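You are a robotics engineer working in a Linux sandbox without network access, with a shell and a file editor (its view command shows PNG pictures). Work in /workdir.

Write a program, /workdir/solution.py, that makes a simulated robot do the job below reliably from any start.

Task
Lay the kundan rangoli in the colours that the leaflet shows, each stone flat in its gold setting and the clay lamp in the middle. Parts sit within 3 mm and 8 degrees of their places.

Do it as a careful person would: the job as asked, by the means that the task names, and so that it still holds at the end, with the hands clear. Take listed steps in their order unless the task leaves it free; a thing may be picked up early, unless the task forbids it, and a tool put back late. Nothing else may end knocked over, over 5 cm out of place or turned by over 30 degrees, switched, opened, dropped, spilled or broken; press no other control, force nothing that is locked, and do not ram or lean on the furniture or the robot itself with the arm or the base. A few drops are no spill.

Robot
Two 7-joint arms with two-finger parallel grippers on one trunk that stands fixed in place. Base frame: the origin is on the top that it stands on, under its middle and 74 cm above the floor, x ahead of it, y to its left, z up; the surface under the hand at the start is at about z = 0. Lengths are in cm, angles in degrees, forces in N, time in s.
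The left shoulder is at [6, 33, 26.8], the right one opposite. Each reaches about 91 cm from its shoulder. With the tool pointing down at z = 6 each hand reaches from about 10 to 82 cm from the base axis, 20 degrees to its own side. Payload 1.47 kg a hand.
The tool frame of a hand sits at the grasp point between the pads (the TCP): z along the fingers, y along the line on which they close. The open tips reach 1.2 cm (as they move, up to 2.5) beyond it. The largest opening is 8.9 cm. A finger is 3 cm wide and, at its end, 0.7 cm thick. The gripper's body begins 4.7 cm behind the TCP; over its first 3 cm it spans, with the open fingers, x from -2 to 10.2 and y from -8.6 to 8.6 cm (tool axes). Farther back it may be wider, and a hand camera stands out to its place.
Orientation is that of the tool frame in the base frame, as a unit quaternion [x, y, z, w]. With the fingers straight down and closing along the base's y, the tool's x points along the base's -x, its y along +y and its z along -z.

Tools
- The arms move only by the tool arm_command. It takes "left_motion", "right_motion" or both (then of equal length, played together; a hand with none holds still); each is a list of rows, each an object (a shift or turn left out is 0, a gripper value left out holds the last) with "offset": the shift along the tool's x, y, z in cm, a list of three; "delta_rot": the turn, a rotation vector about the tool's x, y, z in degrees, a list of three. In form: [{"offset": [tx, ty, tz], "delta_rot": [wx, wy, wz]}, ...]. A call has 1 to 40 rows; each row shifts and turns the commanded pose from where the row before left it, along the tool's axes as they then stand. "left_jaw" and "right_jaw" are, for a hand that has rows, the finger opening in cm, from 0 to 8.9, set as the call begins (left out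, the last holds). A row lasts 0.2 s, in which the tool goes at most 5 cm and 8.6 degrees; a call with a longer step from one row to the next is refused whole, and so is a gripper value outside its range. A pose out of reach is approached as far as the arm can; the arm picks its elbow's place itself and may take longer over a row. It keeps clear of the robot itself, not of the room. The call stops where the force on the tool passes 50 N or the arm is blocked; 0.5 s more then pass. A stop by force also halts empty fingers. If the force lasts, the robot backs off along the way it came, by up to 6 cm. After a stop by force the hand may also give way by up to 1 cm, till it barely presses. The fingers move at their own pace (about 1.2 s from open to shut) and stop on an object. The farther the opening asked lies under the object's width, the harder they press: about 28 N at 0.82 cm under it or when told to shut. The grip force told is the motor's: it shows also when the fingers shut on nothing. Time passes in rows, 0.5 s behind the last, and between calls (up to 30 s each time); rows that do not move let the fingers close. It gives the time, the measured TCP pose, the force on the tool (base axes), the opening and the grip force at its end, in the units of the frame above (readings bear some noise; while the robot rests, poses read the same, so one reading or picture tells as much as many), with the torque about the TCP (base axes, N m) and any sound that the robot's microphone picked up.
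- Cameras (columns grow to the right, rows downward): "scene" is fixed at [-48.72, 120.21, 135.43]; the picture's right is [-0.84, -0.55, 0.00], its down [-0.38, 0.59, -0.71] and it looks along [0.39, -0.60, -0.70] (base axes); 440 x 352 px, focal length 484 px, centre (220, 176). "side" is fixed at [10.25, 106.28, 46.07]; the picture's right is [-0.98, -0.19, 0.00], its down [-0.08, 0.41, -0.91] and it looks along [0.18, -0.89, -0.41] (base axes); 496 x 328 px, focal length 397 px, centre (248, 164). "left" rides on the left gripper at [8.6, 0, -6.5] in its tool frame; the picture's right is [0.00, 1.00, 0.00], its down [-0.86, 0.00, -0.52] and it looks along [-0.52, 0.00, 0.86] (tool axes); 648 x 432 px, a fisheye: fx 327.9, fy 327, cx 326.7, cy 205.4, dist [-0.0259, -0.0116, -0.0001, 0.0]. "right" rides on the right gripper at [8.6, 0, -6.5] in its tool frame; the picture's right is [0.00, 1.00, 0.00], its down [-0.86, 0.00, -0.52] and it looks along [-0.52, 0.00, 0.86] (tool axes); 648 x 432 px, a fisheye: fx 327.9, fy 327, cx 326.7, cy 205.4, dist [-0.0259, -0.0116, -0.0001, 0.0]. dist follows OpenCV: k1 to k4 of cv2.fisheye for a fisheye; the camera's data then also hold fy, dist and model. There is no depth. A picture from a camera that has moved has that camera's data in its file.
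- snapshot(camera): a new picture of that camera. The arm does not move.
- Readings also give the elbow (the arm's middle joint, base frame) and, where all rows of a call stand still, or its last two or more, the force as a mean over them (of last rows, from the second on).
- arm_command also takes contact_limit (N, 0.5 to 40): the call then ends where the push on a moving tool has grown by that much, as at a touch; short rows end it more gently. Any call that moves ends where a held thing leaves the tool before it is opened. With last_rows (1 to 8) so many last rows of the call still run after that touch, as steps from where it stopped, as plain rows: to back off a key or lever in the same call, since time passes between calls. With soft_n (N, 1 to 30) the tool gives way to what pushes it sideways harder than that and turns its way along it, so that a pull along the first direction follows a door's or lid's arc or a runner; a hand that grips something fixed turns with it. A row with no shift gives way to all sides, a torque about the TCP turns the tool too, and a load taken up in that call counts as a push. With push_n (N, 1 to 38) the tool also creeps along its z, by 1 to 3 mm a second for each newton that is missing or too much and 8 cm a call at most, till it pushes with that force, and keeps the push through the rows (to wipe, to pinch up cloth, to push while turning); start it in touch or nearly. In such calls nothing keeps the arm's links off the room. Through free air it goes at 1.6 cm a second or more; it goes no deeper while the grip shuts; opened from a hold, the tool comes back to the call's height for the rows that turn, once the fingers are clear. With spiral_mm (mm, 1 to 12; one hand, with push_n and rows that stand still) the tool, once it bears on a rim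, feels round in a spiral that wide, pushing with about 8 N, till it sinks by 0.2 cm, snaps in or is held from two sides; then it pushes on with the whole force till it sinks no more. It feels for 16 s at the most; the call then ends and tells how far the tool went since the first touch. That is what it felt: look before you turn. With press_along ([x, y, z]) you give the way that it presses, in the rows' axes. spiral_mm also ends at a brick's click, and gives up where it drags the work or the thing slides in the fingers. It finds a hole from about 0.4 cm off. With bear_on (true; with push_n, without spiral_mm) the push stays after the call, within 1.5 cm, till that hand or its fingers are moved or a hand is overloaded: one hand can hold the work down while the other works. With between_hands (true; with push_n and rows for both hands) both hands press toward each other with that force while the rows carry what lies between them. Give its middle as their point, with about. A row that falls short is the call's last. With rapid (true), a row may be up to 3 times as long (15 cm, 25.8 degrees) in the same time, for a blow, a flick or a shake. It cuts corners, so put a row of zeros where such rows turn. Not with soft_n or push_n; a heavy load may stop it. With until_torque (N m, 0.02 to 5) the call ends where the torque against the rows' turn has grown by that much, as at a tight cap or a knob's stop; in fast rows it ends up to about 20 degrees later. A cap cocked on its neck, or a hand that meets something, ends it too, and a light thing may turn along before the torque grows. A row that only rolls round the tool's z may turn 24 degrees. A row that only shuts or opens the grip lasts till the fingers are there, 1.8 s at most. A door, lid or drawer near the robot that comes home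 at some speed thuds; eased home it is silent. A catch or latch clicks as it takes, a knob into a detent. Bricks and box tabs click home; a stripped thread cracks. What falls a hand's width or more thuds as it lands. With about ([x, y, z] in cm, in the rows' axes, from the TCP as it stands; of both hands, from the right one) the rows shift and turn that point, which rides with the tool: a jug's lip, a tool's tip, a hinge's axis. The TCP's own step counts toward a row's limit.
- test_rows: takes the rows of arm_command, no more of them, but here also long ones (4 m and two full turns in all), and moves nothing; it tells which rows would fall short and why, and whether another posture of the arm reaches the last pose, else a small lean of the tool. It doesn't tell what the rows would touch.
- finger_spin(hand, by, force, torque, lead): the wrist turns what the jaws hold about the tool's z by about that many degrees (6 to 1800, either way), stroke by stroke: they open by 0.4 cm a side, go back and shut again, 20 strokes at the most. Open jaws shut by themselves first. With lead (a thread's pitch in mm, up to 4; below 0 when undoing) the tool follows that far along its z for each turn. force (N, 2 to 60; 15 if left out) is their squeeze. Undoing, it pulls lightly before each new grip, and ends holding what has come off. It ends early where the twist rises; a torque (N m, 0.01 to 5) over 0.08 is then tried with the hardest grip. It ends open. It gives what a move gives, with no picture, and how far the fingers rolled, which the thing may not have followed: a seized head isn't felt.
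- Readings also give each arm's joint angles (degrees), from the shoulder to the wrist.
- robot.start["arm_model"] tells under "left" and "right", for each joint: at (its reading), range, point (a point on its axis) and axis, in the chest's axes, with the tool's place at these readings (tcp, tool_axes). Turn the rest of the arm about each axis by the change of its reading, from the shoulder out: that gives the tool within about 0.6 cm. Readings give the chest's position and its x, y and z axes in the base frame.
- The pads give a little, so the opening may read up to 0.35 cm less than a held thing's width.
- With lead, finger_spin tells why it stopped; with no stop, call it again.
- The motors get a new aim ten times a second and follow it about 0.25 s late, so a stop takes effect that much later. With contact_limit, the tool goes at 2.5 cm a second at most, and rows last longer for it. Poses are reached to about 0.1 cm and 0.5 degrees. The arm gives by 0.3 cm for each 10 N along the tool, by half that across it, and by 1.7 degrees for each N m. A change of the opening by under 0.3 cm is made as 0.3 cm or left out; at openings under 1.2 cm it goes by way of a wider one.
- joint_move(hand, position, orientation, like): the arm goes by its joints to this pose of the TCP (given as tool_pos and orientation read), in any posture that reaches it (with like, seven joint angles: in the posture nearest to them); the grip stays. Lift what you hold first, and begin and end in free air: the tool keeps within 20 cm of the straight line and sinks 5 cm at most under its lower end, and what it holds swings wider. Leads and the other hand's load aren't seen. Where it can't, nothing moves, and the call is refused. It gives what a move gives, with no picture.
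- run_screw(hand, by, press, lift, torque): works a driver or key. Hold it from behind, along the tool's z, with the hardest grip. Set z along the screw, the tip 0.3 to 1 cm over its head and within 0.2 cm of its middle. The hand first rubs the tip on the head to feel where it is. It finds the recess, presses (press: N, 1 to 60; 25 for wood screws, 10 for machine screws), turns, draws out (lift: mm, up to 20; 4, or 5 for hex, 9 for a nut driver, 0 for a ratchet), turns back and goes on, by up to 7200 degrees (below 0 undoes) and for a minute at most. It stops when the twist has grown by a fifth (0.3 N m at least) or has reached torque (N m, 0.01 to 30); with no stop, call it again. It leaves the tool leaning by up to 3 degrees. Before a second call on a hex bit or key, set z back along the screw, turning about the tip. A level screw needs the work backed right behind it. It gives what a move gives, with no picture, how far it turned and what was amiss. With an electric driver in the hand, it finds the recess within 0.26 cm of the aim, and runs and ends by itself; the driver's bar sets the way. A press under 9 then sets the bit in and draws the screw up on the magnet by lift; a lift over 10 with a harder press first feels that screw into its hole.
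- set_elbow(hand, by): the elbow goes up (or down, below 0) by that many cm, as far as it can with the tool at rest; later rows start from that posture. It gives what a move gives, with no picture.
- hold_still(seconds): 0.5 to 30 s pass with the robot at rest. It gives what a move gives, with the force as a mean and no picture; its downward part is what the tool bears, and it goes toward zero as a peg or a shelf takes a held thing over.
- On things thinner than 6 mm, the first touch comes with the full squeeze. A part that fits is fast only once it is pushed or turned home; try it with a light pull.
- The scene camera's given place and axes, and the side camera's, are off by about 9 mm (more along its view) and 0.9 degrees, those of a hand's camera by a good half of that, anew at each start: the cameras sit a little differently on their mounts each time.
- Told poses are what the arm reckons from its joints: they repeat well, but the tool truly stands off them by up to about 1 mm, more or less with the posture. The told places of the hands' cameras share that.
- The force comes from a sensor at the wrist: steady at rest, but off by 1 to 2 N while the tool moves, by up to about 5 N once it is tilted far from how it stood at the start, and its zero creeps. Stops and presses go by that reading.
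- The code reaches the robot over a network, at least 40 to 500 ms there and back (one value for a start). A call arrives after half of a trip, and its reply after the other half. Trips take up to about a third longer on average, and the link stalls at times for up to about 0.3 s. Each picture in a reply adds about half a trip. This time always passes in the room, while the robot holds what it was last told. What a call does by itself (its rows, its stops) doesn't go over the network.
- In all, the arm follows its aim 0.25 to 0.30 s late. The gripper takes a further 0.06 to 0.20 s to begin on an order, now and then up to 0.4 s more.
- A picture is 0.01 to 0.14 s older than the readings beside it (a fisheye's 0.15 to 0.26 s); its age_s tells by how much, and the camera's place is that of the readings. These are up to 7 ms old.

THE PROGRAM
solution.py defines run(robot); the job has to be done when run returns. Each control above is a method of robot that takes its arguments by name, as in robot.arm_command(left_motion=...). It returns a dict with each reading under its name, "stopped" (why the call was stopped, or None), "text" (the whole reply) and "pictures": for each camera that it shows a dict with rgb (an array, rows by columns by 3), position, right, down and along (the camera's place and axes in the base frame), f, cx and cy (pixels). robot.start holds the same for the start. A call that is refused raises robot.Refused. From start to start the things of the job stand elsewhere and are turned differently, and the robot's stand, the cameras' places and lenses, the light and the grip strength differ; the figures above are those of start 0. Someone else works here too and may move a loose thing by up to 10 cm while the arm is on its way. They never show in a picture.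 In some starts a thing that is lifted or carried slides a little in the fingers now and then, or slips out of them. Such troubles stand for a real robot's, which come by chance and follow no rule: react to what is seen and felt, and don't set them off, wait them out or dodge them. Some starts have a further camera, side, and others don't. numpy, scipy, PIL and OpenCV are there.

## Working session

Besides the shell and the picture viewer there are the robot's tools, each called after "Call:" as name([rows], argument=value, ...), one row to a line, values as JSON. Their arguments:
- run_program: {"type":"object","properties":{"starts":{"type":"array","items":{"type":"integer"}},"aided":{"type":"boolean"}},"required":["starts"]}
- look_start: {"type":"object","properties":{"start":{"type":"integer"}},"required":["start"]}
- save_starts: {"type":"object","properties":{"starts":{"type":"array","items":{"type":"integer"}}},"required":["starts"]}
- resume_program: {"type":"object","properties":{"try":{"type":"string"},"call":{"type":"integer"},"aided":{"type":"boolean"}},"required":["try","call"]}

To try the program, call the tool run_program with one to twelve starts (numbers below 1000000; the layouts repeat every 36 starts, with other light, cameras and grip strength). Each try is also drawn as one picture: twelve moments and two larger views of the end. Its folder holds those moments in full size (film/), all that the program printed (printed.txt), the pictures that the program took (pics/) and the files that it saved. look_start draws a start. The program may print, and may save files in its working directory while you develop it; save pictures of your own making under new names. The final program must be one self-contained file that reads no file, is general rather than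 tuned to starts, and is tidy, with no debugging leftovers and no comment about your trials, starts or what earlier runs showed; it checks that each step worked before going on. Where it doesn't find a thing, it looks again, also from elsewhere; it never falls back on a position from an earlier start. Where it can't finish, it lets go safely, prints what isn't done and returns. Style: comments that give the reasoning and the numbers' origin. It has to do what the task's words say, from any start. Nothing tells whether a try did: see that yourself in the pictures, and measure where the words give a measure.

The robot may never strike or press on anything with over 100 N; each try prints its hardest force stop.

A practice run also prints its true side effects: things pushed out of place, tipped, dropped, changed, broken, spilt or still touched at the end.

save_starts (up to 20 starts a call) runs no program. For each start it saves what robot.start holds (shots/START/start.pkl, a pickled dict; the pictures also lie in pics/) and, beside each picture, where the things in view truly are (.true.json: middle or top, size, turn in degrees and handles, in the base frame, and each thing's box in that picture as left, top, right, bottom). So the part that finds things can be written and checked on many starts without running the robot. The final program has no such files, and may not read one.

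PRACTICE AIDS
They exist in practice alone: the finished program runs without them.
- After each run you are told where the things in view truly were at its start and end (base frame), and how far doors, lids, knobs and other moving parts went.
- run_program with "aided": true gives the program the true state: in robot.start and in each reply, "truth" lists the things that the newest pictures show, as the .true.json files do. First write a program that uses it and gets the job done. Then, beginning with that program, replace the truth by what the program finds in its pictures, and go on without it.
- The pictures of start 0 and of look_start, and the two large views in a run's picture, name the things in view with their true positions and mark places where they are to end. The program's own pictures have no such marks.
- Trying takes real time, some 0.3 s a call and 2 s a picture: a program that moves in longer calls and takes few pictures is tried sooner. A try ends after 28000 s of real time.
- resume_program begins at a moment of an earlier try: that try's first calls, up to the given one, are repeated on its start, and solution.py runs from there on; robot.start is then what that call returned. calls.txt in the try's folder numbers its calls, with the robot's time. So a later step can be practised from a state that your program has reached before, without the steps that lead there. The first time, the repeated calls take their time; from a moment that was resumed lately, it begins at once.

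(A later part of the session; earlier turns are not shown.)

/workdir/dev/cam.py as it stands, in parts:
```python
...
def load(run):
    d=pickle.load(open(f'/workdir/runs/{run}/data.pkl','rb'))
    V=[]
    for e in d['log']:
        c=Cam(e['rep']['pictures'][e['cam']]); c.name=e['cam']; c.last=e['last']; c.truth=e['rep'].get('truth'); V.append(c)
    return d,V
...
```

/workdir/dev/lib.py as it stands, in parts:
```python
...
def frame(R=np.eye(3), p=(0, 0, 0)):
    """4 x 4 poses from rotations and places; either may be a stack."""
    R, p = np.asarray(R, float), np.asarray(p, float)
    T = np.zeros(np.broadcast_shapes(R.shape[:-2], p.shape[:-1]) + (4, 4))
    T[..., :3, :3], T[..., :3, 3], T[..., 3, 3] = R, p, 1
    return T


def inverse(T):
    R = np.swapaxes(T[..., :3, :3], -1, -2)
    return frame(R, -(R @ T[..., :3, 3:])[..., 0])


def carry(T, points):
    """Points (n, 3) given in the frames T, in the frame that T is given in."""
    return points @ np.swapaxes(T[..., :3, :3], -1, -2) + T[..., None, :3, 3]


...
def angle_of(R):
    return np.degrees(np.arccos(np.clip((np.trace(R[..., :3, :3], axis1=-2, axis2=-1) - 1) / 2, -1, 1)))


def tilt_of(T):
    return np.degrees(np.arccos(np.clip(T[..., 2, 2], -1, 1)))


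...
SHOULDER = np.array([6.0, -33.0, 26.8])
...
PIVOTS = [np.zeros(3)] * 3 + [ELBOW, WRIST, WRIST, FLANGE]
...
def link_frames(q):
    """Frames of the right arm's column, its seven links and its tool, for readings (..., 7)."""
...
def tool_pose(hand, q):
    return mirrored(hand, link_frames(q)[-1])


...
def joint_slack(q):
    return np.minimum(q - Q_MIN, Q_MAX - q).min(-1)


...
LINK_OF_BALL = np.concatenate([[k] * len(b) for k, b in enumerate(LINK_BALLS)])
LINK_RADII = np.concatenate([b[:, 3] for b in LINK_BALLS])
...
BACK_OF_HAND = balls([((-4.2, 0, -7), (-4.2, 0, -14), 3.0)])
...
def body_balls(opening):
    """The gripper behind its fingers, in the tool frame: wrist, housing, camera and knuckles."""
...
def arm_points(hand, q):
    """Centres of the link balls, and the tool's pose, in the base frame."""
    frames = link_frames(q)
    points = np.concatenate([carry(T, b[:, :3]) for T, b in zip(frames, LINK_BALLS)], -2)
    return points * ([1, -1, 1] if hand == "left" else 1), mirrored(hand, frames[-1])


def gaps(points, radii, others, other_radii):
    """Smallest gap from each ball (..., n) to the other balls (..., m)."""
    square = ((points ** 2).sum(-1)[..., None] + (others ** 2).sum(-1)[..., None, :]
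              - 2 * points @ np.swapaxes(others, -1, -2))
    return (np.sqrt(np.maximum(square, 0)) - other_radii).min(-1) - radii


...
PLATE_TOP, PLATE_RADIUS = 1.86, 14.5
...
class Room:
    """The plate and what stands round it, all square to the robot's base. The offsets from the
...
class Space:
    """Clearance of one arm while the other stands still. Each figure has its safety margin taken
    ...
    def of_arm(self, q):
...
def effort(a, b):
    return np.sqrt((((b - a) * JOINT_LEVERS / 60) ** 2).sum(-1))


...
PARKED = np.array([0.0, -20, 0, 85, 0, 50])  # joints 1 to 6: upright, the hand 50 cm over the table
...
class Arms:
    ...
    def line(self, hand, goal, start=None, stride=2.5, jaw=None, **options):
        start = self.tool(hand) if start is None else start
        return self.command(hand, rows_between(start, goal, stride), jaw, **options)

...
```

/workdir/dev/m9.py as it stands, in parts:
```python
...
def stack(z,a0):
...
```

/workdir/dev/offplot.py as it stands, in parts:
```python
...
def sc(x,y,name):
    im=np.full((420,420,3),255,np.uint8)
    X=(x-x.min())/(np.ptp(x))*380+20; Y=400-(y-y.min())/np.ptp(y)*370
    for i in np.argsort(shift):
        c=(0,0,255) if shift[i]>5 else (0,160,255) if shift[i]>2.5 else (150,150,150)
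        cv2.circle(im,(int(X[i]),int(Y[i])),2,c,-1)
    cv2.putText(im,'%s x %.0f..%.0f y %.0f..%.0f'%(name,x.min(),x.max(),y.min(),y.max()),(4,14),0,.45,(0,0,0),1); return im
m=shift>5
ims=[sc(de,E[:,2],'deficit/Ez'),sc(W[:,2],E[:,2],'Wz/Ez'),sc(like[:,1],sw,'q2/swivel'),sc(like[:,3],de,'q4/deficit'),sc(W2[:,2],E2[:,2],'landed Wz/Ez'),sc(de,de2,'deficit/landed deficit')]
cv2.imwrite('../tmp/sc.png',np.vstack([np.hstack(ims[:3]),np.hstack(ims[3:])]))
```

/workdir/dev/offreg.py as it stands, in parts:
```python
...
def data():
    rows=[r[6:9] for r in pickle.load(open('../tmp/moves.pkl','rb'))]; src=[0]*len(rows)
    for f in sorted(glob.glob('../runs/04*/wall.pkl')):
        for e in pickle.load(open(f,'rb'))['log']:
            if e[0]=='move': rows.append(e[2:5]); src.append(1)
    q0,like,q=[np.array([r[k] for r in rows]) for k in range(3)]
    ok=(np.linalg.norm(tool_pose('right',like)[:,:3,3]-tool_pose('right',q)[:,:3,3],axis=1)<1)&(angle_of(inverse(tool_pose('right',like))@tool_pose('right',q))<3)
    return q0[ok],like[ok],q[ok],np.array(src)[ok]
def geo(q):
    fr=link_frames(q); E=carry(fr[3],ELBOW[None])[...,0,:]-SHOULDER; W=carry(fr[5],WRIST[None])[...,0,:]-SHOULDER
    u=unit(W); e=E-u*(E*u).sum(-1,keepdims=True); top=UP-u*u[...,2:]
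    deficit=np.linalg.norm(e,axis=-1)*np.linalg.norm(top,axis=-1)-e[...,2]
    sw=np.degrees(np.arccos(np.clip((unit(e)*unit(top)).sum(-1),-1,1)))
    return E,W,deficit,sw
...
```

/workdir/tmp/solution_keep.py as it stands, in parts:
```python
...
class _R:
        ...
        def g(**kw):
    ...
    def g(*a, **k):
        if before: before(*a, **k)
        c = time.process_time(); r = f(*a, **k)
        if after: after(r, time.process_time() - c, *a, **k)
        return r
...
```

View /workdir/tmp/sc.png

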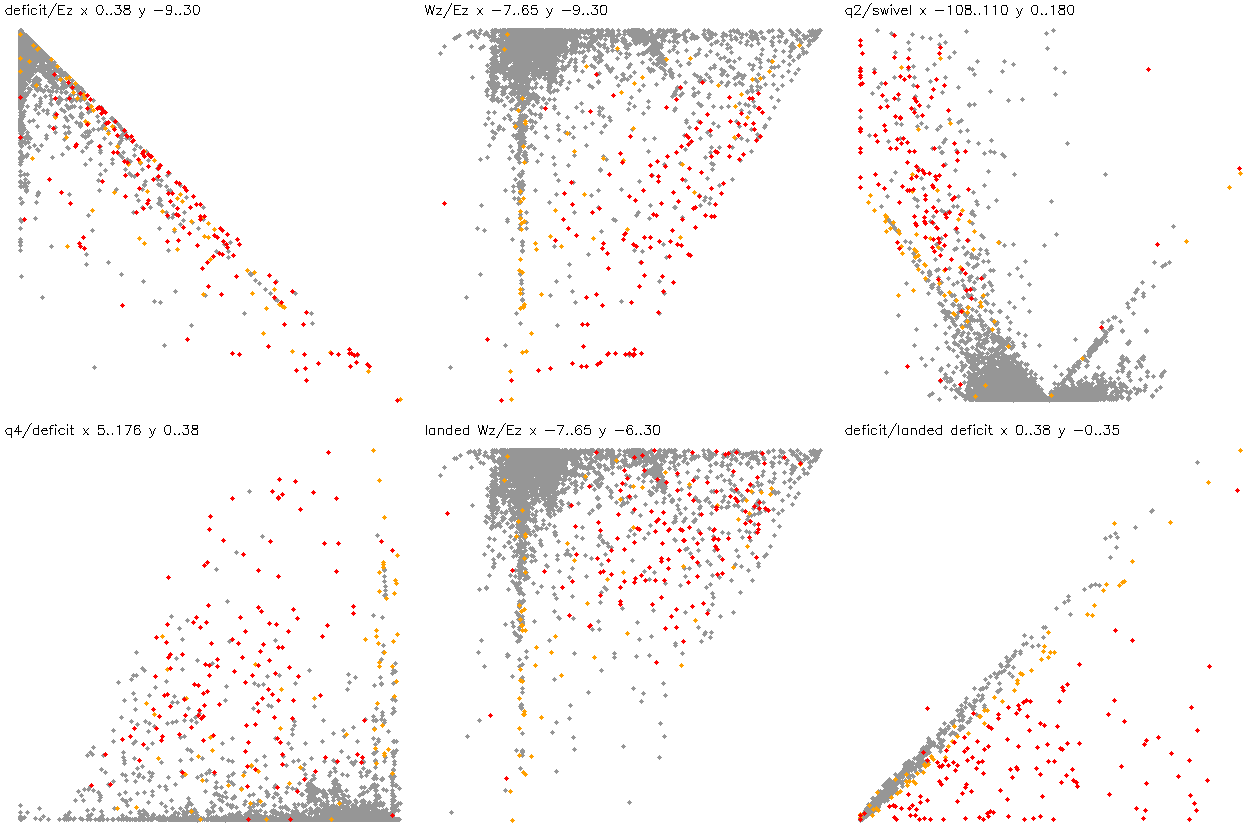

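```bash
cd /workdir/dev && cat > offtree.py <<'EOF'
from offreg import *
q0,like,q,src=data()
Pl,_=arm_points('right',like); Pq,_=arm_points('right',q)
shift=np.linalg.norm(Pl-Pq,axis=-1)[:,LINK_OF_BALL>=3].max(1)
E,W,de,sw=geo(like); E0,W0,de0,_=geo(q0); T=tool_pose('right',like); T0=tool_pose('right',q0)
fr=link_frames(like); cols=[]; ecol=[]
for j in range(7):
    ax=fr[j][...,:3,2-j%2]; piv=carry(fr[j],PIVOTS[j][None])[...,0,:]
    cols.append(np.concatenate([np.cross(ax,fr[-1][...,:3,3]-piv),20*ax],-1)); ecol.append(np.cross(ax,E+SHOULDER-piv)*(j<3))
U,S,V=np.linalg.svd(np.stack(cols,-1)); n=V[:,-1]; g=(np.stack(ecol,-1)@n[...,None])[...,0]
F={**{'q%d'%(i+1):like[:,i] for i in range(7)},**{'|q%d|'%(i+1):abs(like[:,i]) for i in range(7)},**{'E'+a:E[:,i] for i,a in enumerate('xyz')},**{'W'+a:W[:,i] for i,a in enumerate('xyz')},
   **{'T'+a:T[:,i,3] for i,a in enumerate('xyz')},'tilt':tilt_of(T),'de':de,'sw':sw,'de0':de0,'eff':effort(q0,like),'smin':S[:,-1],'gz':abs(g[:,2]),'g':np.linalg.norm(g,axis=1),'Ez-Wz':E[:,2]-W[:,2],'dEz':E[:,2]-E0[:,2],'slack':joint_slack(like),
   'Ez-Tz':E[:,2]+26.8-T[:,2,3],'Wr':np.hypot(W[:,0],W[:,1]),'dde':de-de0,'dTz':T[:,2,3]-T0[:,2,3]}
bad=shift>5
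def ent(b,n): p=np.clip(b/np.maximum(n,1),1e-9,1-1e-9); return -n*(p*np.log(p)+(1-p)*np.log(1-p))
def tree(m,d):
    pad='   '*d
    if d==4 or bad[m].sum()<4 or (~bad[m]).sum()<4: print(pad,'n',m.sum(),'bad',bad[m].sum()); return
    best=[]
    for k,x in F.items():
        o=np.argsort(x[m]); c=np.cumsum(bad[m][o]); N=np.arange(1,len(o)+1); e=ent(c,N)+ent(c[-1]-c,N[-1]-N); i=e[:-1].argmin(); best.append((e[i],k,x[m][o][i]))
    best.sort(); _,k,t=best[0]; print(pad,'%s <= %.1f'%(k,t),'  alt',[(b[1],round(b[0]-best[0][0])) for b in best[1:3]]); tree(m&(F[k]<=t),d+1); tree(m&(F[k]>t),d+1)
tree(np.ones(len(q),bool),0)
np.set_printoptions(precision=0)
for i in np.flatnonzero(bad&(de<3.5)): print(src[i],'de %.1f shift %.0f'%(de[i],shift[i]),q0[i],like[i],q[i])
EOF
python3 offtree.py
```

```text
 sw <= 58.2   alt [('de', 15), ('q2', 28)]
    q2 <= -44.0   alt [('|q2|', 2), ('Ez', 2)]
       dTz <= 26.2   alt [('|q7|', 3), ('q7', 4)]
          n 250 bad 2
          Ez <= 22.9   alt [('dEz', 0), ('de0', 0)]
             n 4 bad 4
             n 6 bad 1
       n 14161 bad 1
    dEz <= -6.2   alt [('dde', 16), ('|q2|', 23)]
       Ez-Tz <= 0.4   alt [('Tz', 1), ('Ez-Wz', 8)]
          dTz <= 2.1   alt [('g', 2), ('Wr', 3)]
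             n 57 bad 32
             n 85 bad 83
          n 59 bad 2
       gz <= 5.0   alt [('g', 3), ('de', 6)]
          n 136 bad 1
          tilt <= 126.5   alt [('|q3|', 1), ('sw', 1)]
             n 35 bad 15
             n 14 bad 0
1 de 3.4 shift 20 [130. -28.  13. 161. -17.  61. 132.] [160. -59.  15. 121. -60.  75. 133.] [151. -30.  29.  92. 116. -82. -42.]
1 de 0.0 shift 23 [ 16. -20.   3. 159.   1.  42. 157.] [ -5. -50.  -1. 108. -11.  75. 122.] [ 50. -22. -20.  67. 139. -93. -39.]
1 de 0.0 shift 22 [ -8. -43.   1. 142.  10.  38. 148.] [-12. -62.   1. 127.  42.  13. 167.] [ 42. -50.  -1. 100. 111. -45.  72.]
1 de 0.4 shift 20 [  8. -42.  38. 173. -11.  12. 164.] [ -0. -81.  -6. 173.  12.  13. 167.] [ 36. -66.  -7. 152. 117. -35.  64.]
1 de 3.0 shift 22 [  8. -36.   3. 159.   2.  56. -90.] [  5. -72.   5. 130. -44.  35.  20.] [  38.  -41.   16.  102.  104.  -71. -137.]
1 de 3.5 shift 20 [  40.   56. -127.   86.   90.  -95.   32.] [ 72.  31. -89. 107.  65. -65.  33.] [ -20.  -22.   17.  123. -129.   76. -166.]
```

```bash
cd /workdir/dev && cat > offplot2.py <<'EOF'
from offreg import *
q0,like,q,src=data()
Pl,_=arm_points('right',like); Pq,_=arm_points('right',q)
shift=np.linalg.norm(Pl-Pq,axis=-1)[:,LINK_OF_BALL>=3].max(1)
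E,W,de,sw=geo(like); E2,W2,de2,sw2=geo(q); E0,W0,_,_=geo(q0); T=tool_pose('right',like)[:,:3,3]-SHOULDER; T0=tool_pose('right',q0)[:,:3,3]-SHOULDER
def sc(x,y,name):
    im=np.full((420,420,3),255,np.uint8)
    fx=lambda v:(v-x.min())/(np.ptp(x))*380+20; fy=lambda v:400-(v-y.min())/np.ptp(y)*370
    cv2.line(im,(int(fx(0)),20),(int(fx(0)),420),(255,200,200)); cv2.line(im,(0,int(fy(0))),(420,int(fy(0))),(255,200,200))
    X,Y=fx(x),fy(y)
    for i in np.argsort(shift):
        c=(0,0,255) if shift[i]>5 else (0,160,255) if shift[i]>2.5 else (150,150,150)
        cv2.circle(im,(int(X[i]),int(Y[i])),2,c,-1)
    cv2.putText(im,'%s x %.0f..%.0f y %.0f..%.0f'%(name,x.min(),x.max(),y.min(),y.max()),(4,14),0,.45,(0,0,0),1); return im
z=lambda A:A[:,2]
ims=[sc(z(E)-z(E0),z(E)-z(T),'dEz/Ez-Tz'),sc(z(E)-z(E0),z(E)-z(W),'dEz/Ez-Wz'),sc(z(E)-z(E0),z(E)-np.minimum(z(T),z(T0)),'dEz/Ez-minT'),
     sc(z(E2)-z(E0),z(E2)-z(T),'landed dEz/Ez-Tz'),sc(z(E2)-z(E0),z(E2)-z(W2),'landed dEz/Ez-Wz'),sc(z(E2)-z(E0),z(E2)-np.minimum(z(T),z(T0)),'landed dEz/Ez-minT')]
cv2.imwrite('../tmp/sc.png',np.vstack([np.hstack(ims[:3]),np.hstack(ims[3:])]))
EOF
python3 offplot2.py
```

```text
(no output)
```

View /workdir/tmp/sc.png

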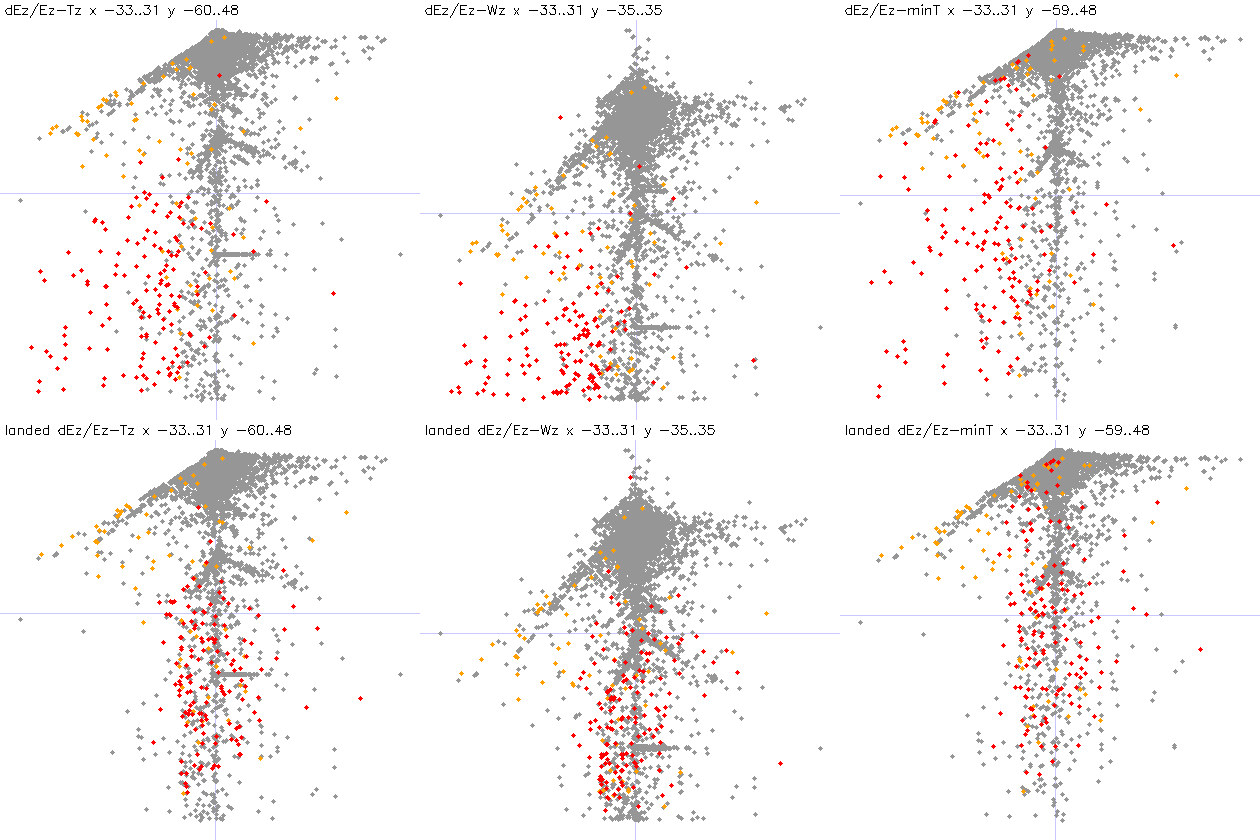

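```bash
cd /workdir/dev && cat > offrule.py <<'EOF'
from offreg import *
q0,like,q,src=data()
Pl,_=arm_points('right',like); Pq,_=arm_points('right',q)
shift=np.linalg.norm(Pl-Pq,axis=-1)[:,LINK_OF_BALL>=3].max(1); bad=shift>5
way=np.linspace(q0,like,12,axis=1); E,W,de,sw=geo(way); T=tool_pose('right',way)[...,:3,3]-SHOULDER
Ez=E[...,2]; Tz=T[...,2]
for name,drop,over in (('end',Ez[:,0]-Ez[:,-1],Ez[:,-1]-Tz[:,-1]),('path',Ez[:,0]-Ez.min(1),Ez.min(1)-Tz[:,-1])):
    for d in (2,3,4,5,6):
        print(name,d,[(o,int(((drop>d)&(over<o)).sum()),int((bad&~((drop>d)&(over<o))).sum())) for o in (5,10,15,20)])
np.set_printoptions(precision=0)
room=Room(frame(p=[34.5,-3,PLATE_TOP])); sp=Space(room,'right',np.append(PARKED,0),8.9)
for i in np.flatnonzero(bad&~((drop>4)&(over<15))):
    pl=T[i]; bow=gaps(pl,0,np.linspace(pl[0],pl[-1],30),0).max(); sag=pl[[0,-1],2].min()-pl[:,2].min()
    print(src[i],'shift %.0f drop %.1f over %.0f de %.0f bow %.0f sag %.1f clear %.1f'%(shift[i],drop[i],over[i],de[i,-1],bow,sag,sp.of_arm(way[i]).min()),q0[i],like[i],q[i])
m=(drop<=4)|(over>=15)
print('shift pct in the rest',np.round(np.percentile(shift[m],[90,99,99.9]),1).tolist(), 'stress',np.round(np.percentile(shift[m&(src==1)],[90,99]),1).tolist())
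EOF
python3 offrule.py
```

```text
end 2 [(5, 276, 11), (10, 320, 9), (15, 338, 9), (20, 365, 9)]
end 3 [(5, 246, 13), (10, 266, 11), (15, 281, 11), (20, 306, 11)]
end 4 [(5, 213, 15), (10, 225, 13), (15, 237, 13), (20, 262, 13)]
end 5 [(5, 182, 20), (10, 189, 18), (15, 196, 18), (20, 220, 18)]
end 6 [(5, 157, 22), (10, 164, 20), (15, 171, 20), (20, 194, 20)]
path 2 [(5, 276, 11), (10, 320, 9), (15, 338, 9), (20, 365, 9)]
path 3 [(5, 246, 13), (10, 266, 11), (15, 281, 11), (20, 306, 11)]
path 4 [(5, 213, 15), (10, 225, 13), (15, 237, 13), (20, 262, 13)]
path 5 [(5, 182, 20), (10, 189, 18), (15, 196, 18), (20, 220, 18)]
path 6 [(5, 157, 22), (10, 164, 20), (15, 171, 20), (20, 194, 20)]
1 shift 9 drop 0.0 over -49 de 13 bow 10 sag 0.0 clear 1.0 [  15. -102.   54.   55.  -54.   88.  -65.] [ 15. -64.  38.  89. -25.  90.  22.] [ 30. -52.  46.  87. -43. 100.  33.]
1 shift 9 drop 0.0 over -15 de 8 bow 5 sag 0.0 clear 2.0 [161. -61. -10. 122. -36.  90. -73.] [167. -52. -31.  69. -57. 125. -54.] [145. -41. -41.  72. -35. 112. -66.]
1 shift 6 drop 2.5 over -10 de 5 bow 10 sag 0.0 clear 2.4 [ 164.  -36.  -18.   82.   31.   71. -144.] [ 132.  -38.  -70.   78.   36.  117. -129.] [ 127.  -27.  -78.   77.   46.  124. -136.]
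1 shift 6 drop 0.0 over 34 de 7 bow 1 sag 0.0 clear 0.0 [-153.  -53.  -37.  145.  -25.   71.  -47.] [-161.  -49.  -51.  157.  -37.   77. -162.] [-153.  -58.  -57.  156.  -43.   83. -155.]
1 shift 6 drop 0.0 over -11 de 12 bow 10 sag 0.0 clear 7.1 [  7. -88.  21.  74. 104.  56. 149.] [ 19. -62.  78.  88.  85.  48. 167.] [ 21. -49.  90.  89.  69.  36. 170.]
1 shift 23 drop 2.1 over -45 de 20 bow 6 sag 0.0 clear 7.1 [ -6. -80. 100.  70. -75.  71. 133.] [-16. -93.  44.  71. -68.  48. 121.] [  -6.  -45.  115.   74. -140.   94.  112.]
1 shift 6 drop 0.0 over -39 de 11 bow 1 sag 0.0 clear 7.1 [  24.  -65.   87.   76. -153.   83.   92.] [  20.  -59.   78.   85. -134.   78.   93.] [  22.  -47.   88.   87. -147.   86.   85.]
1 shift 9 drop 1.2 over -42 de 10 bow 4 sag 0.0 clear 4.5 [  71.  -64.  -21.  139.  -96.  -76. -143.] [ 95. -66. -34. 128. -54. -45. -66.] [ 77. -54. -35. 124. -55. -60. -48.]
1 shift 15 drop 3.3 over -27 de 16 bow 9 sag 1.2 clear 7.1 [119. -68. -46. 117. -10. -15.   9.] [167. -71. -72.  94.  70.  46. 167.] [164. -40. -99.  93. 102.  75. 165.]
1 shift 21 drop 1.0 over -9 de 8 bow 6 sag 0.0 clear 7.1 [ 124.  -50.  -34.  114. -112.  -69.   61.] [139. -47. -72. 121. -94. -28.  56.] [ 80.  -5. -38. 118. -72. -69.  65.]
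1 shift 20 drop 0.0 over -23 de 3 bow 10 sag 0.0 clear 3.3 [  40.   56. -127.   86.   90.  -95.   32.] [ 72.  31. -89. 107.  65. -65.  33.] [ -20.  -22.   17.  123. -129.   76. -166.]
1 shift 19 drop 3.1 over -29 de 10 bow 2 sag 0.0 clear 3.1 [-146.  -52.  -22.  106.   36.   75.  135.] [-125.  -59.  -38.  111.   52.   54.  114.] [-172.  -34.  -30.  109.   88.   90.  102.]
1 shift 23 drop 2.0 over -23 de 27 bow 5 sag 0.0 clear 6.0 [ 20. -90.  80.  98.  62. 101. 112.] [ -6. -99.  47.  90.  47.  71.  88.] [ 15. -54.  83.  92. -22.  60. 128.]
shift pct in the rest [0.5, 1.7, 4.4] stress [1.1, 4.7]
```

```bash
cd /workdir; grep -h "joint_move.*STOP" runs/0[23]*/log.txt | sed 's/.*STOP://' | cut -c1-75 | sed 's/OFF.*//' | sort | uniq -c; cd dev; cat > stops.py <<'EOF'
import pickle, numpy as np
from lib import *
np.set_printoptions(suppress=True, precision=0, linewidth=200)
rows=pickle.load(open('../tmp/moves.pkl','rb'))
def cats(q,opening=4.0):
    points,tools=arm_points('right',q)
    def links(a,b):
        p=(LINK_OF_BALL>=a)&(LINK_OF_BALL<=b); return points[...,p,:],LINK_RADII[p]
    hull=np.vstack([body_balls(opening),BACK_OF_HAND]); hand=carry(tools,hull[:,:3]),hull[:,3]
    return np.stack([gaps(*links(5,6),*links(0,2)).min(-1)-3.2,gaps(*links(4,4),*links(0,1)).min(-1)-.5,gaps(*hand,*links(0,1)).min(-1)-2.1,gaps(*hand,*links(2,4)).min(-1)-1.2,gaps(*hand,*links(5,5)).min(-1)],-1)
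for r in rows:
    q0,like,q=r[6:9]; A,B=tool_pose('right',like),tool_pose('right',q)
    if np.linalg.norm(A[:3,3]-B[:3,3])>1 or angle_of(inverse(A)@B)>3:
        print(r[0],r[1],np.round(cats(q),1).tolist(),np.round(cats(np.linspace(q0,like,40)).min(0),1).tolist(),q0,like,q)
EOF
python3 stops.py
```

```text
     11 (left hand): the held thing left the tool; the commanded pose   
      8 (right hand): the held thing left the tool; the commanded pose  
      2 (right hand): the held thing left the tool; the commanded pose ['heard: thu
011_start29 718 [10.6, 19.0, 23.1, 20.1, 5.5] [10.6, 19.0, 23.1, 19.5, 5.1] [-10.  -8.   2. 148.   0.  40.  22.] [ 63.   8.  -3. 130.   1.  42.  86.] [-10.  -8.   2. 148.   0.  40.  22.]
011_start29 780 [7.3, 15.0, 13.9, 17.5, 5.5] [10.9, 19.4, 13.8, 16.3, 5.1] [-29.   2. -21. 141.  19.  83.  14.] [ -23.   -8.   -2.  147.   15.   62. -154.] [-22. -23.   5. 160.  -6.  54. -32.]
018_start27 430 [7.1, 14.9, 13.4, 15.7, 5.7] [4.8, 12.5, 9.0, 12.0, 5.1] [ 66. -35.   8. 168.   4.  55. -11.] [ 55. -16.  -6. 155.   5.  48.  38.] [ 59. -25.   2. 161.   5.  52.  14.]
018_start4 115 [9.4, 17.4, 21.5, 20.2, 5.1] [8.7, 16.6, 19.2, 19.6, 5.1] [  4. -14.   6. 155.   2.  39. -74.] [ 38. -11.  -4. 152.  -2.  40. 126.] [ 29. -12.  -4. 153.  -2.  40.  52.]
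019_start9 376 [14.8, 21.3, 33.8, 20.0, 5.3] [9.1, 17.1, 20.5, 19.2, 5.1] [ 25. -14.  -8. 154.  -3.  40. -34.] [ 47.  25.  -1. 105.   1.  50.  78.] [ 37.   9.  -3. 126.  -0.  46.  30.]
020_start34 156 [18.3, 21.3, 42.5, 19.1, 6.0] [11.6, 20.5, 25.6, 19.1, 5.5] [ 53.  -3. -12. 143.  -0.  40. -19.] [ 64.  29.   3. 100.  -2.  52. -82.] [ 62.  27.   3. 102.  -2.  52. -78.]
020_start34 284 [15.5, 21.3, 34.4, 19.5, 5.3] [10.1, 18.2, 18.9, 19.5, 5.1] [ 51.  14.  -4. 121.  12.  47.  71.] [  95.  -22.  -68.  150.  -37.   35. -154.] [ 51.  14.  -4. 121.  12.  47.  71.]
020_start6 90 [5.7, 13.4, 14.8, 17.0, 5.5] [5.7, 13.4, 14.8, 17.0, 5.1] [-36. -28.   2. 165.   1.  43. -48.] [ 26.  -7.  35. 146.   7.  40.  86.] [-36. -28.   2. 165.   1.  43. -48.]
020_start8 185 [14.0, 21.3, 30.9, 20.1, 5.6] [5.3, 17.6, 22.6, 20.0, 5.5] [ -0.  13. -10. 123.   3.  45. -26.] [-35.   2.  81. 139.  -3.  40. -42.] [-10.   9.  23. 129.  -5.  43. -26.]
023_start53 94 [11.5, 20.1, 25.7, 20.1, 5.1] [7.1, 14.9, 16.1, 18.8, 5.1] [ 39. -22.  -6. 161.  -3.  41.  13.] [ 31.   9.  29. 130.  -6.  43.  94.] [ 39.  -5.   8. 144.   1.  41.  54.]
023_start53 273 [13.6, 21.3, 22.4, 18.1, 5.1] [10.7, 19.1, 18.6, 17.8, 5.1] [ 29.  -6.  -6. 148. -36.  57. -42.] [ 33.   7.  -8. 131. -29.  76.  57.] [ 26.   6.  -1. 132. -30.  75.  55.]
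025_start61 603 [6.3, 14.0, 6.6, 8.3, 6.0] [5.0, 12.7, 3.6, 6.5, 5.1] [ -66.  -22.   -8.  168.   32.   73. -153.] [-45. -20.  -3. 157.  18.  77. -72.] [-49. -27.  -2. 163.  20.  73. -87.]
025_start66 394 [7.5, 18.7, 18.2, 17.2, 5.1] [11.0, 21.3, 19.8, 17.7, 5.1] [ -42.   12.   51.  127.   -7.   61. -163.] [-11.   4.  40. 131. -22.  73. -71.] [ -40.   -2.   54.  139.   -2.   51. -143.]
025_start66 623 [14.7, 21.3, 25.3, 18.9, 6.0] [11.0, 19.6, 24.9, 18.3, 5.1] [ 42.  -8. -28. 146. -81.  47.  35.] [ 37.  17.   2. 124. -37.  78. 150.] [ 37.  14.   0. 126. -39.  74. 144.]
026_start53 181 [8.4, 16.3, 14.9, 18.1, 5.5] [6.4, 14.2, 9.0, 12.7, 5.5] [ 12. -29.   3. 163.   1.  62.  -2.] [ 15.  -7.  23. 149. -22.  33. -98.] [ 13. -19.   9. 156.  -7.  57. -28.]
026_start56 423 [9.0, 17.1, 17.0, 17.8, 5.9] [4.8, 12.5, 9.3, 12.3, 5.1] [-50. -35.   8. 168.   2.  55. -17.] [ -4.  11.  33. 128.   3.  45.  78.] [-34. -17.  14. 152.   7.  53.  11.]
026_start71 165 [10.8, 19.1, 23.0, 20.0, 6.0] [9.7, 17.8, 21.5, 19.5, 5.1] [-31. -10.  12. 150.   3.  39.  71.] [  -6.    9.   47.  132.  -10.   42. -162.] [-16.  -5.  12. 146.   2.  39.   6.]
027_start84 304 [13.4, 21.3, 30.0, 19.9, 5.6] [9.0, 17.0, 16.2, 19.5, 5.1] [  -4.  -14.  -10.  154.   -4.   40. -153.] [ 27.   8.  15. 130.  -3.  43. -42.] [ 17.   5.  18. 133.  -4.  42. -58.]
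027_start84 422 [7.2, 15.0, 13.6, 17.0, 5.5] [6.3, 14.1, 11.5, 15.4, 5.1] [ 74. -28.  -4. 163.  -2.  53.   5.] [ 44.  -8.  -2. 150.   7.  30. 150.] [ 70. -24.  -6. 160.   0.  51.  20.]
028_start105 74 [6.8, 14.6, 9.9, 14.7, 6.0] [6.8, 14.6, 9.8, 14.7, 6.0] [ 19. -26.   4. 162.  -4.  61. 139.] [ 56.  13.  -6. 123. -18.  68. 150.] [ 19. -26.   4. 162.  -4.  61. 139.]
035_start1004 508 [11.7, 20.5, 26.0, 20.3, 5.1] [9.2, 17.2, 20.5, 19.5, 5.1] [-25. -14.  -3. 154.  -1.  40. -57.] [ 24.   7.   5. 131.  -1.  43. 158.] [ -6.  -4.   5. 143.  -0.  41.  45.]
035_start1006 175 [14.5, 21.3, 31.9, 19.4, 6.0] [5.1, 12.7, 12.2, 14.4, 5.5] [ 27. -31.   2. 168.   2.  44.  -4.] [ 52.  12.   0. 124.  -0.  44. -98.] [ 45.   8.   5. 128.  -1.  45. -88.]
035_start1006 449 [13.1, 21.3, 22.0, 18.2, 5.8] [6.5, 14.3, 7.0, 11.0, 5.1] [ 102.  -29.  -19.  163.   -3.   60. -154.] [ 92. -20. -12. 126.  -9.  74. -51.] [ 91. -24. -11. 135.  -7.  68. -68.]
036_start1011 70 [18.1, 21.3, 41.4, 19.2, 6.0] [16.2, 21.3, 37.5, 18.5, 6.0] [ 55.  42.  30.  83. -23.  61.  93.] [ 63.  17.   4. 117.  -2.  46. 118.] [ 59.  27.  15. 104. -10.  52. 109.]
036_start1011 329 [10.4, 18.5, 23.4, 20.2, 5.5] [8.6, 16.5, 18.8, 19.6, 5.1] [  6. -15.   8. 155.   4.  40.   6.] [  24.   -2.    7.  142.    0.   40. -122.] [ 17.  -9.   5. 149.   1.  40. -49.]
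```

```bash
cd /workdir && cp -r src tmp/src_ctx10 && cat dev/ed.py && sed -n 286,375p src/p8_job.py && grep -n "of_hand\|of_arm\|passable\|\.route(" src/*.py dev/hooks.py dev/plan_all.py
```

```text
def sub(f,a,b,n=1):
    f='/workdir/src/'+f; s=open(f).read(); assert s.count(a)>=1,(f,a); assert n==0 or s.count(a)==n,(f,a,s.count(a)); open(f,'w').write(s.replace(a,b))
def cut(f,a,b,new):
    f='/workdir/src/'+f; s=open(f).read(); i=s.index(a); j=s.index(b,i) if b else len(s); open(f,'w').write(s[:i]+new+s[j:])
            for rank, hand in enumerate(self.hands_for(part.place)):
                for opening in dict.fromkeys(grasp.opening for grasp in sorted(grasps, key=lambda grasp: grasp.cost)):
                    group = [grasp._replace(cost=grasp.cost + 25 * rank) for grasp in grasps
                             if grasp.opening == opening and grasp.cost + 50 * rank < best[0]]
                    best = min(best, self.reach_grasp(hand, part, group, straight) or best, key=lambda plan: plan[0])
            # A straight grasp that has failed before costs over 200; the way by the mat is better.
            if len(best) > 1 and (best[0] < 170 or not straight):
                return best[1:]
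        return None

    def reach_grasp(self, hand, part, grasps, straight):
        """The best of some grasps with one opening for this hand, as (cost, *plan), or None."""
        while grasps:
            space = self.arms.space(hand, grasps[0].opening)
            chains = space.way_down(np.array([grasp.tool for grasp in grasps]))
            # After a setback, the next grasp is a different one.
            costs = (np.array([grasp.cost + 200 * part.failures(grasp.tool) for grasp in grasps])
                     + self.arms.rng.random(len(grasps)) * 15 * part.setbacks)
            best = self.arms.posture_for(hand, chains, costs, space)
            if best is None:
                return None
            grasp = grasps.pop(best[1])
            if not straight or self.plan_placing(hand, part, grasp.grip, in_hand(part, grasp), best[2]):
                return best[0], hand, grasp, best[2], straight
        return None

    def take(self, part, views, hand, grasp, posture, straight):
        """Checks from over the part that it still lies there, goes down, grips and lifts it."""
        arms = self.arms
        part.failed.append(grasp.tool)  # till the part is lifted
        on_part = inverse(part.pose) @ grasp.tool
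        views = views if hand == self.hand else []
        self.hand = hand
        arms.travel(hand, posture)
        views.append(arms.look(hand))
        self.note(views[-1])
        if part not in self.parts or part.pose is None:
            raise Setback(f"the {part} is no longer where it was")
        self.refit(part, views)
        goal = part.pose @ on_part
        if hand_room(goal[None], [grasp.opening], self.room, self.others(part))[1] < 0:
            raise Setback("something has come to lie in the fingers' way")
        if arms.space(hand, grasp.opening).of_arm(follow(hand, arms.joints(hand), goal)[0]) < -1.0:
            raise Setback("the arm's posture leaves no room to go down")
        _, near, _ = arms.space(hand, grasp.opening).way_down(goal)
        # In motion the force reads up to 2 N off, so three times that is surely a touch.
        stopped = arms.command(hand, rows_between(views[-1].tool, near, 0.45) + [STILL] + rows_between(near, goal, 0.4),
                               grasp.opening, contact_limit=6)
        views.append(arms.look(hand))
        if stopped or np.linalg.norm(views[-1].tool[:3, 3] - goal[:3, 3]) > 0.3:
            part.pose = None
            raise Setback(f"the fingers did not get down to the {part}")
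        if straight:
            self.refit(part, views)  # from this close it is surest where the part will sit in the hand
        self.parts = self.others(part)
        self.hold(part, grasp.grip, squared_up(grasp.grip, inverse(views[-1].tool) @ part.pose))
        # 0.9 cm under the part's width gives the full squeeze, and shows if it is lost.
        arms.rise(hand, grasp.grip.width - 0.9)
        self.check_hold()
        part.failed.clear()

    def push(self, part):
        """Pushes a part toward open ground, and tells whether there was a way to."""
        arms = self.arms
        tools, shifts, costs = pushes_of(part, self.room, self.others(part))
        for hand in self.hands_for(part.place):
            space = arms.space(hand, SHUT)
            chains = np.concatenate([space.way_down(tools), shifted(tools, shifts)[:, None]], 1)
            best = arms.posture_for(hand, chains, costs + arms.rng.random(len(costs)) * 15 * part.setbacks, space)
            if best:
                self.hand = hand
                arms.rise(hand, SHUT)
                arms.travel(hand, best[2])
                part.pose, part.seen_from = None, 40.0
                _, near, begin, end = chains[best[1]]
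                if any(arms.line(hand, goal, stride=0.4, contact_limit=5) for goal in (near, begin)):
                    raise Setback(f"the fingers did not get down beside the {part}")
                arms.line(hand, end, stride=0.3, contact_limit=12)
                part.place, part.failed = part.place + arms.tool(hand)[:3, 3] - begin[:3, 3], []
                return True
        return False

    def hold(self, part, grip=None, gripped=None):
        self.held, self.grip, self.gripped = part, grip, gripped
        self.arms.load[self.hand] = part and load_of(part.shape, gripped)

    def check_hold(self):
        """The pads give by up to 0.35 cm; empty, they close by 0.9 cm."""
        part = self.held
        if self.arms.opening(self.hand) < self.grip.width - 0.65:
src/p2_room.py:197:    def of_hand(self, tools):
src/p2_room.py:206:    def of_arm(self, q):
src/p2_room.py:220:        return np.minimum(np.concatenate(distances, -1).min(-1), self.of_hand(tools))
src/p2_room.py:222:    def passable(self, a, b, floor):
src/p2_room.py:224:        return self.headroom(tool_pose(self.hand, q)).min() >= 0 and self.of_arm(q).min() >= floor
src/p2_room.py:229:        floor = min(0.0, self.of_arm(np.array([start, goal])).min() - 0.2)
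src/p2_room.py:230:        if self.passable(start, goal, floor):
src/p2_room.py:238:            if joint_slack(middle) > 5 and self.passable(start, middle, floor) and self.passable(middle, goal, floor):
src/p2_room.py:248:            if not self.passable(branch[-1], step, floor):
src/p2_room.py:252:            if self.passable(step, meeting[-1], floor):
src/p2_room.py:261:                     if j == i + 1 or self.passable(path[i], path[j], floor))
src/p6_arms.py:93:        path = space.route(self.joints(hand), goal, self.rng)
src/p6_arms.py:131:        usable = np.flatnonzero((space.headroom(chains[:, 0]) > 0.3) & (space.of_hand(chains).min(-1) > 0))
src/p6_arms.py:140:            free = np.minimum(space.of_arm(end), joint_slack(end) - 5)
src/p6_arms.py:144:                    free = np.minimum.reduce([free, space.of_arm(end), joint_slack(end) - 5, 5 - 30 * miss])
src/p8_job.py:328:        if arms.space(hand, grasp.opening).of_arm(follow(hand, arms.joints(hand), goal)[0]) < -1.0:
```

```bash
cd /workdir && cat dev/plan_all.py; ls shots | wc -l; ls dev
```

```text
from dv import *
import json,time
L=pickle.load(open('/workdir/tmp/layouts.pkl','rb'))
SH={'drop':('red','green'),'diam':('orange','blue'),'octa':('pink','yellow')}
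class Fake:
    Refused=RuntimeError
    def __init__(s):
        s.start={}
        for h in HANDS:
            q=np.append(PARKED,0); T=tool_pose(h,q); s.start.update({h+'_joint angles':q,h+'_tool_pos':T[:3,3],h+'_orientation':Rotation.from_matrix(T[:3,:3]).as_quat(),h+'_grip_width':4.})
def plate_of(s):
    st=pickle.load(open(f'/workdir/shots/{s}/start.pkl','rb'))
    for h in HANDS:
        P=find_plate(View(st['pictures'][h],Lens()))
        if P is not None: return P[:2,3]
def job_for(xy):
    j=Job(Fake()); j.arms.room=Room(frame(p=[*xy,PLATE_TOP])); j.arms.parked=set(HANDS)
    for k,(shape,r,D) in enumerate(STEPS):
        tints=[t for t in SHAPE_OF if SHAPE_OF[t] is shape]
        j.settings+=[Setting(shape,r,d,tints[i%len(tints)]) for i,d in enumerate(D)]
    return j
def on_face(sh,face,yaw,c,room):
    n=sh.faces[face]; R=turn('z',yaw)@np.vstack([facing(-n),-n]) if face else turn('z',yaw)
    T=frame(R,c-R@sh.middle); T[2,3]+=room.level_at(c)-carry(T,sh.corners)[:,2].min(); return T
if __name__=='__main__':
  for s in map(int,sys.argv[1:]):
    xy=pickle.load(open('/workdir/tmp/plates.pkl','rb'))[s]; j=job_for(xy); out=[]
    for i,t in enumerate(L[s]):
        tint=SH[t['name'][:4]][i%2]; p=Part(tint,np.array(t['centre'],float),0); face=0 if t['tilt']<60 else 1 if t['tilt']>150 else 2
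        p.lies_at(on_face(p.shape,face,t['yaw'],p.place,j.room),face); p.tilt=t['tilt']; j.parts.append(p)
    t0=time.time()
    for p in list(j.parts):
        if 5<p.tilt<60: j.parts.remove(p); continue
        views=0
        for h in j.hands_for(p.place):
            eyes=np.vstack([eyes_round(p.place,10.5,15.5),eyes_round(p.place,12,21)])
            for k in range(2):
                b=j.arms.vantage(h,p.place,eyes)
                if b is None: break
                e=carry(tool_pose(h,b[2]),CAMERA_AT[None])[0]; eyes=eyes[unit(eyes-p.place)@unit(e-p.place)<np.cos(np.radians(42))]; views+=1
            if views>=2: break
        r=j.plan_grasp(p,True)
        if views<2 or r is None or not r[3] or r[1].cost>45:
            out.append('%s%s t%d v%d %s'%(p.shape.name[:3],p.place[:2].round(),p.tilt,views,r and '%s %s c%.0f tilt%.0f'%(r[0][0],'S' if r[3] else 'aside',r[1].cost,180-tilt_of(r[1].tool))))
        j.parts.remove(p)
    print(s,xy,'%.0fs'%(time.time()-t0),'; '.join(out),flush=True)
136
bright.py
c1.py
c2.py
c3.py
calib.py
cam.py
caps.py
dv.py
e2.py
e3.py
e4.py
ed.py
ends.py
expo.py
grasp_diag.py
h1.py
h2.py
h3.py
h4.py
h5.py
hooks.py
j1.py
j2.py
j3.py
j4.py
j5.py
k1.py
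k2.py
k3.py
k4.py
k5.py
k6.py
k7.py
k8.py
kin.py
l1.py
lib.py
lib_old.py
m1.py
m10.py
m11.py
m2.py
m3.py
m4.py
m5.py
m6.py
m7.py
m8.py
m9.py
mc_moved.py
offfit.py
offpath.py
offpath2.py
offplot.py
offplot2.py
offreg.py
offrule.py
offtree.py
ov.py
ov2.py
plan_all.py
plates.py
probe2.py
probe_common.py
probe_flip.py
probe_push.py
probe_self.py
probe_wall.py
push_diag.py
push_diag2.py
push_test.py
s1.py
s2.py
s3.py
s4.py
s5.py
sb.sh
st.py
st2.py
stage_touch.py
stencil.py
stops.py
t1.py
t2.py
t3.py
t4.py
t5.py
t6.py
t7.py
t_edge.py
t_right.py
t_ring.py
t_self.py
t_self2.py
t_side.py
t_side2.py
t_side3.py
t_v.py
t_wax.py
t_wax2.py
t_wax3.py
u1.py
u2.py
u3.py
v1.py
wall_an.py
why.py
```

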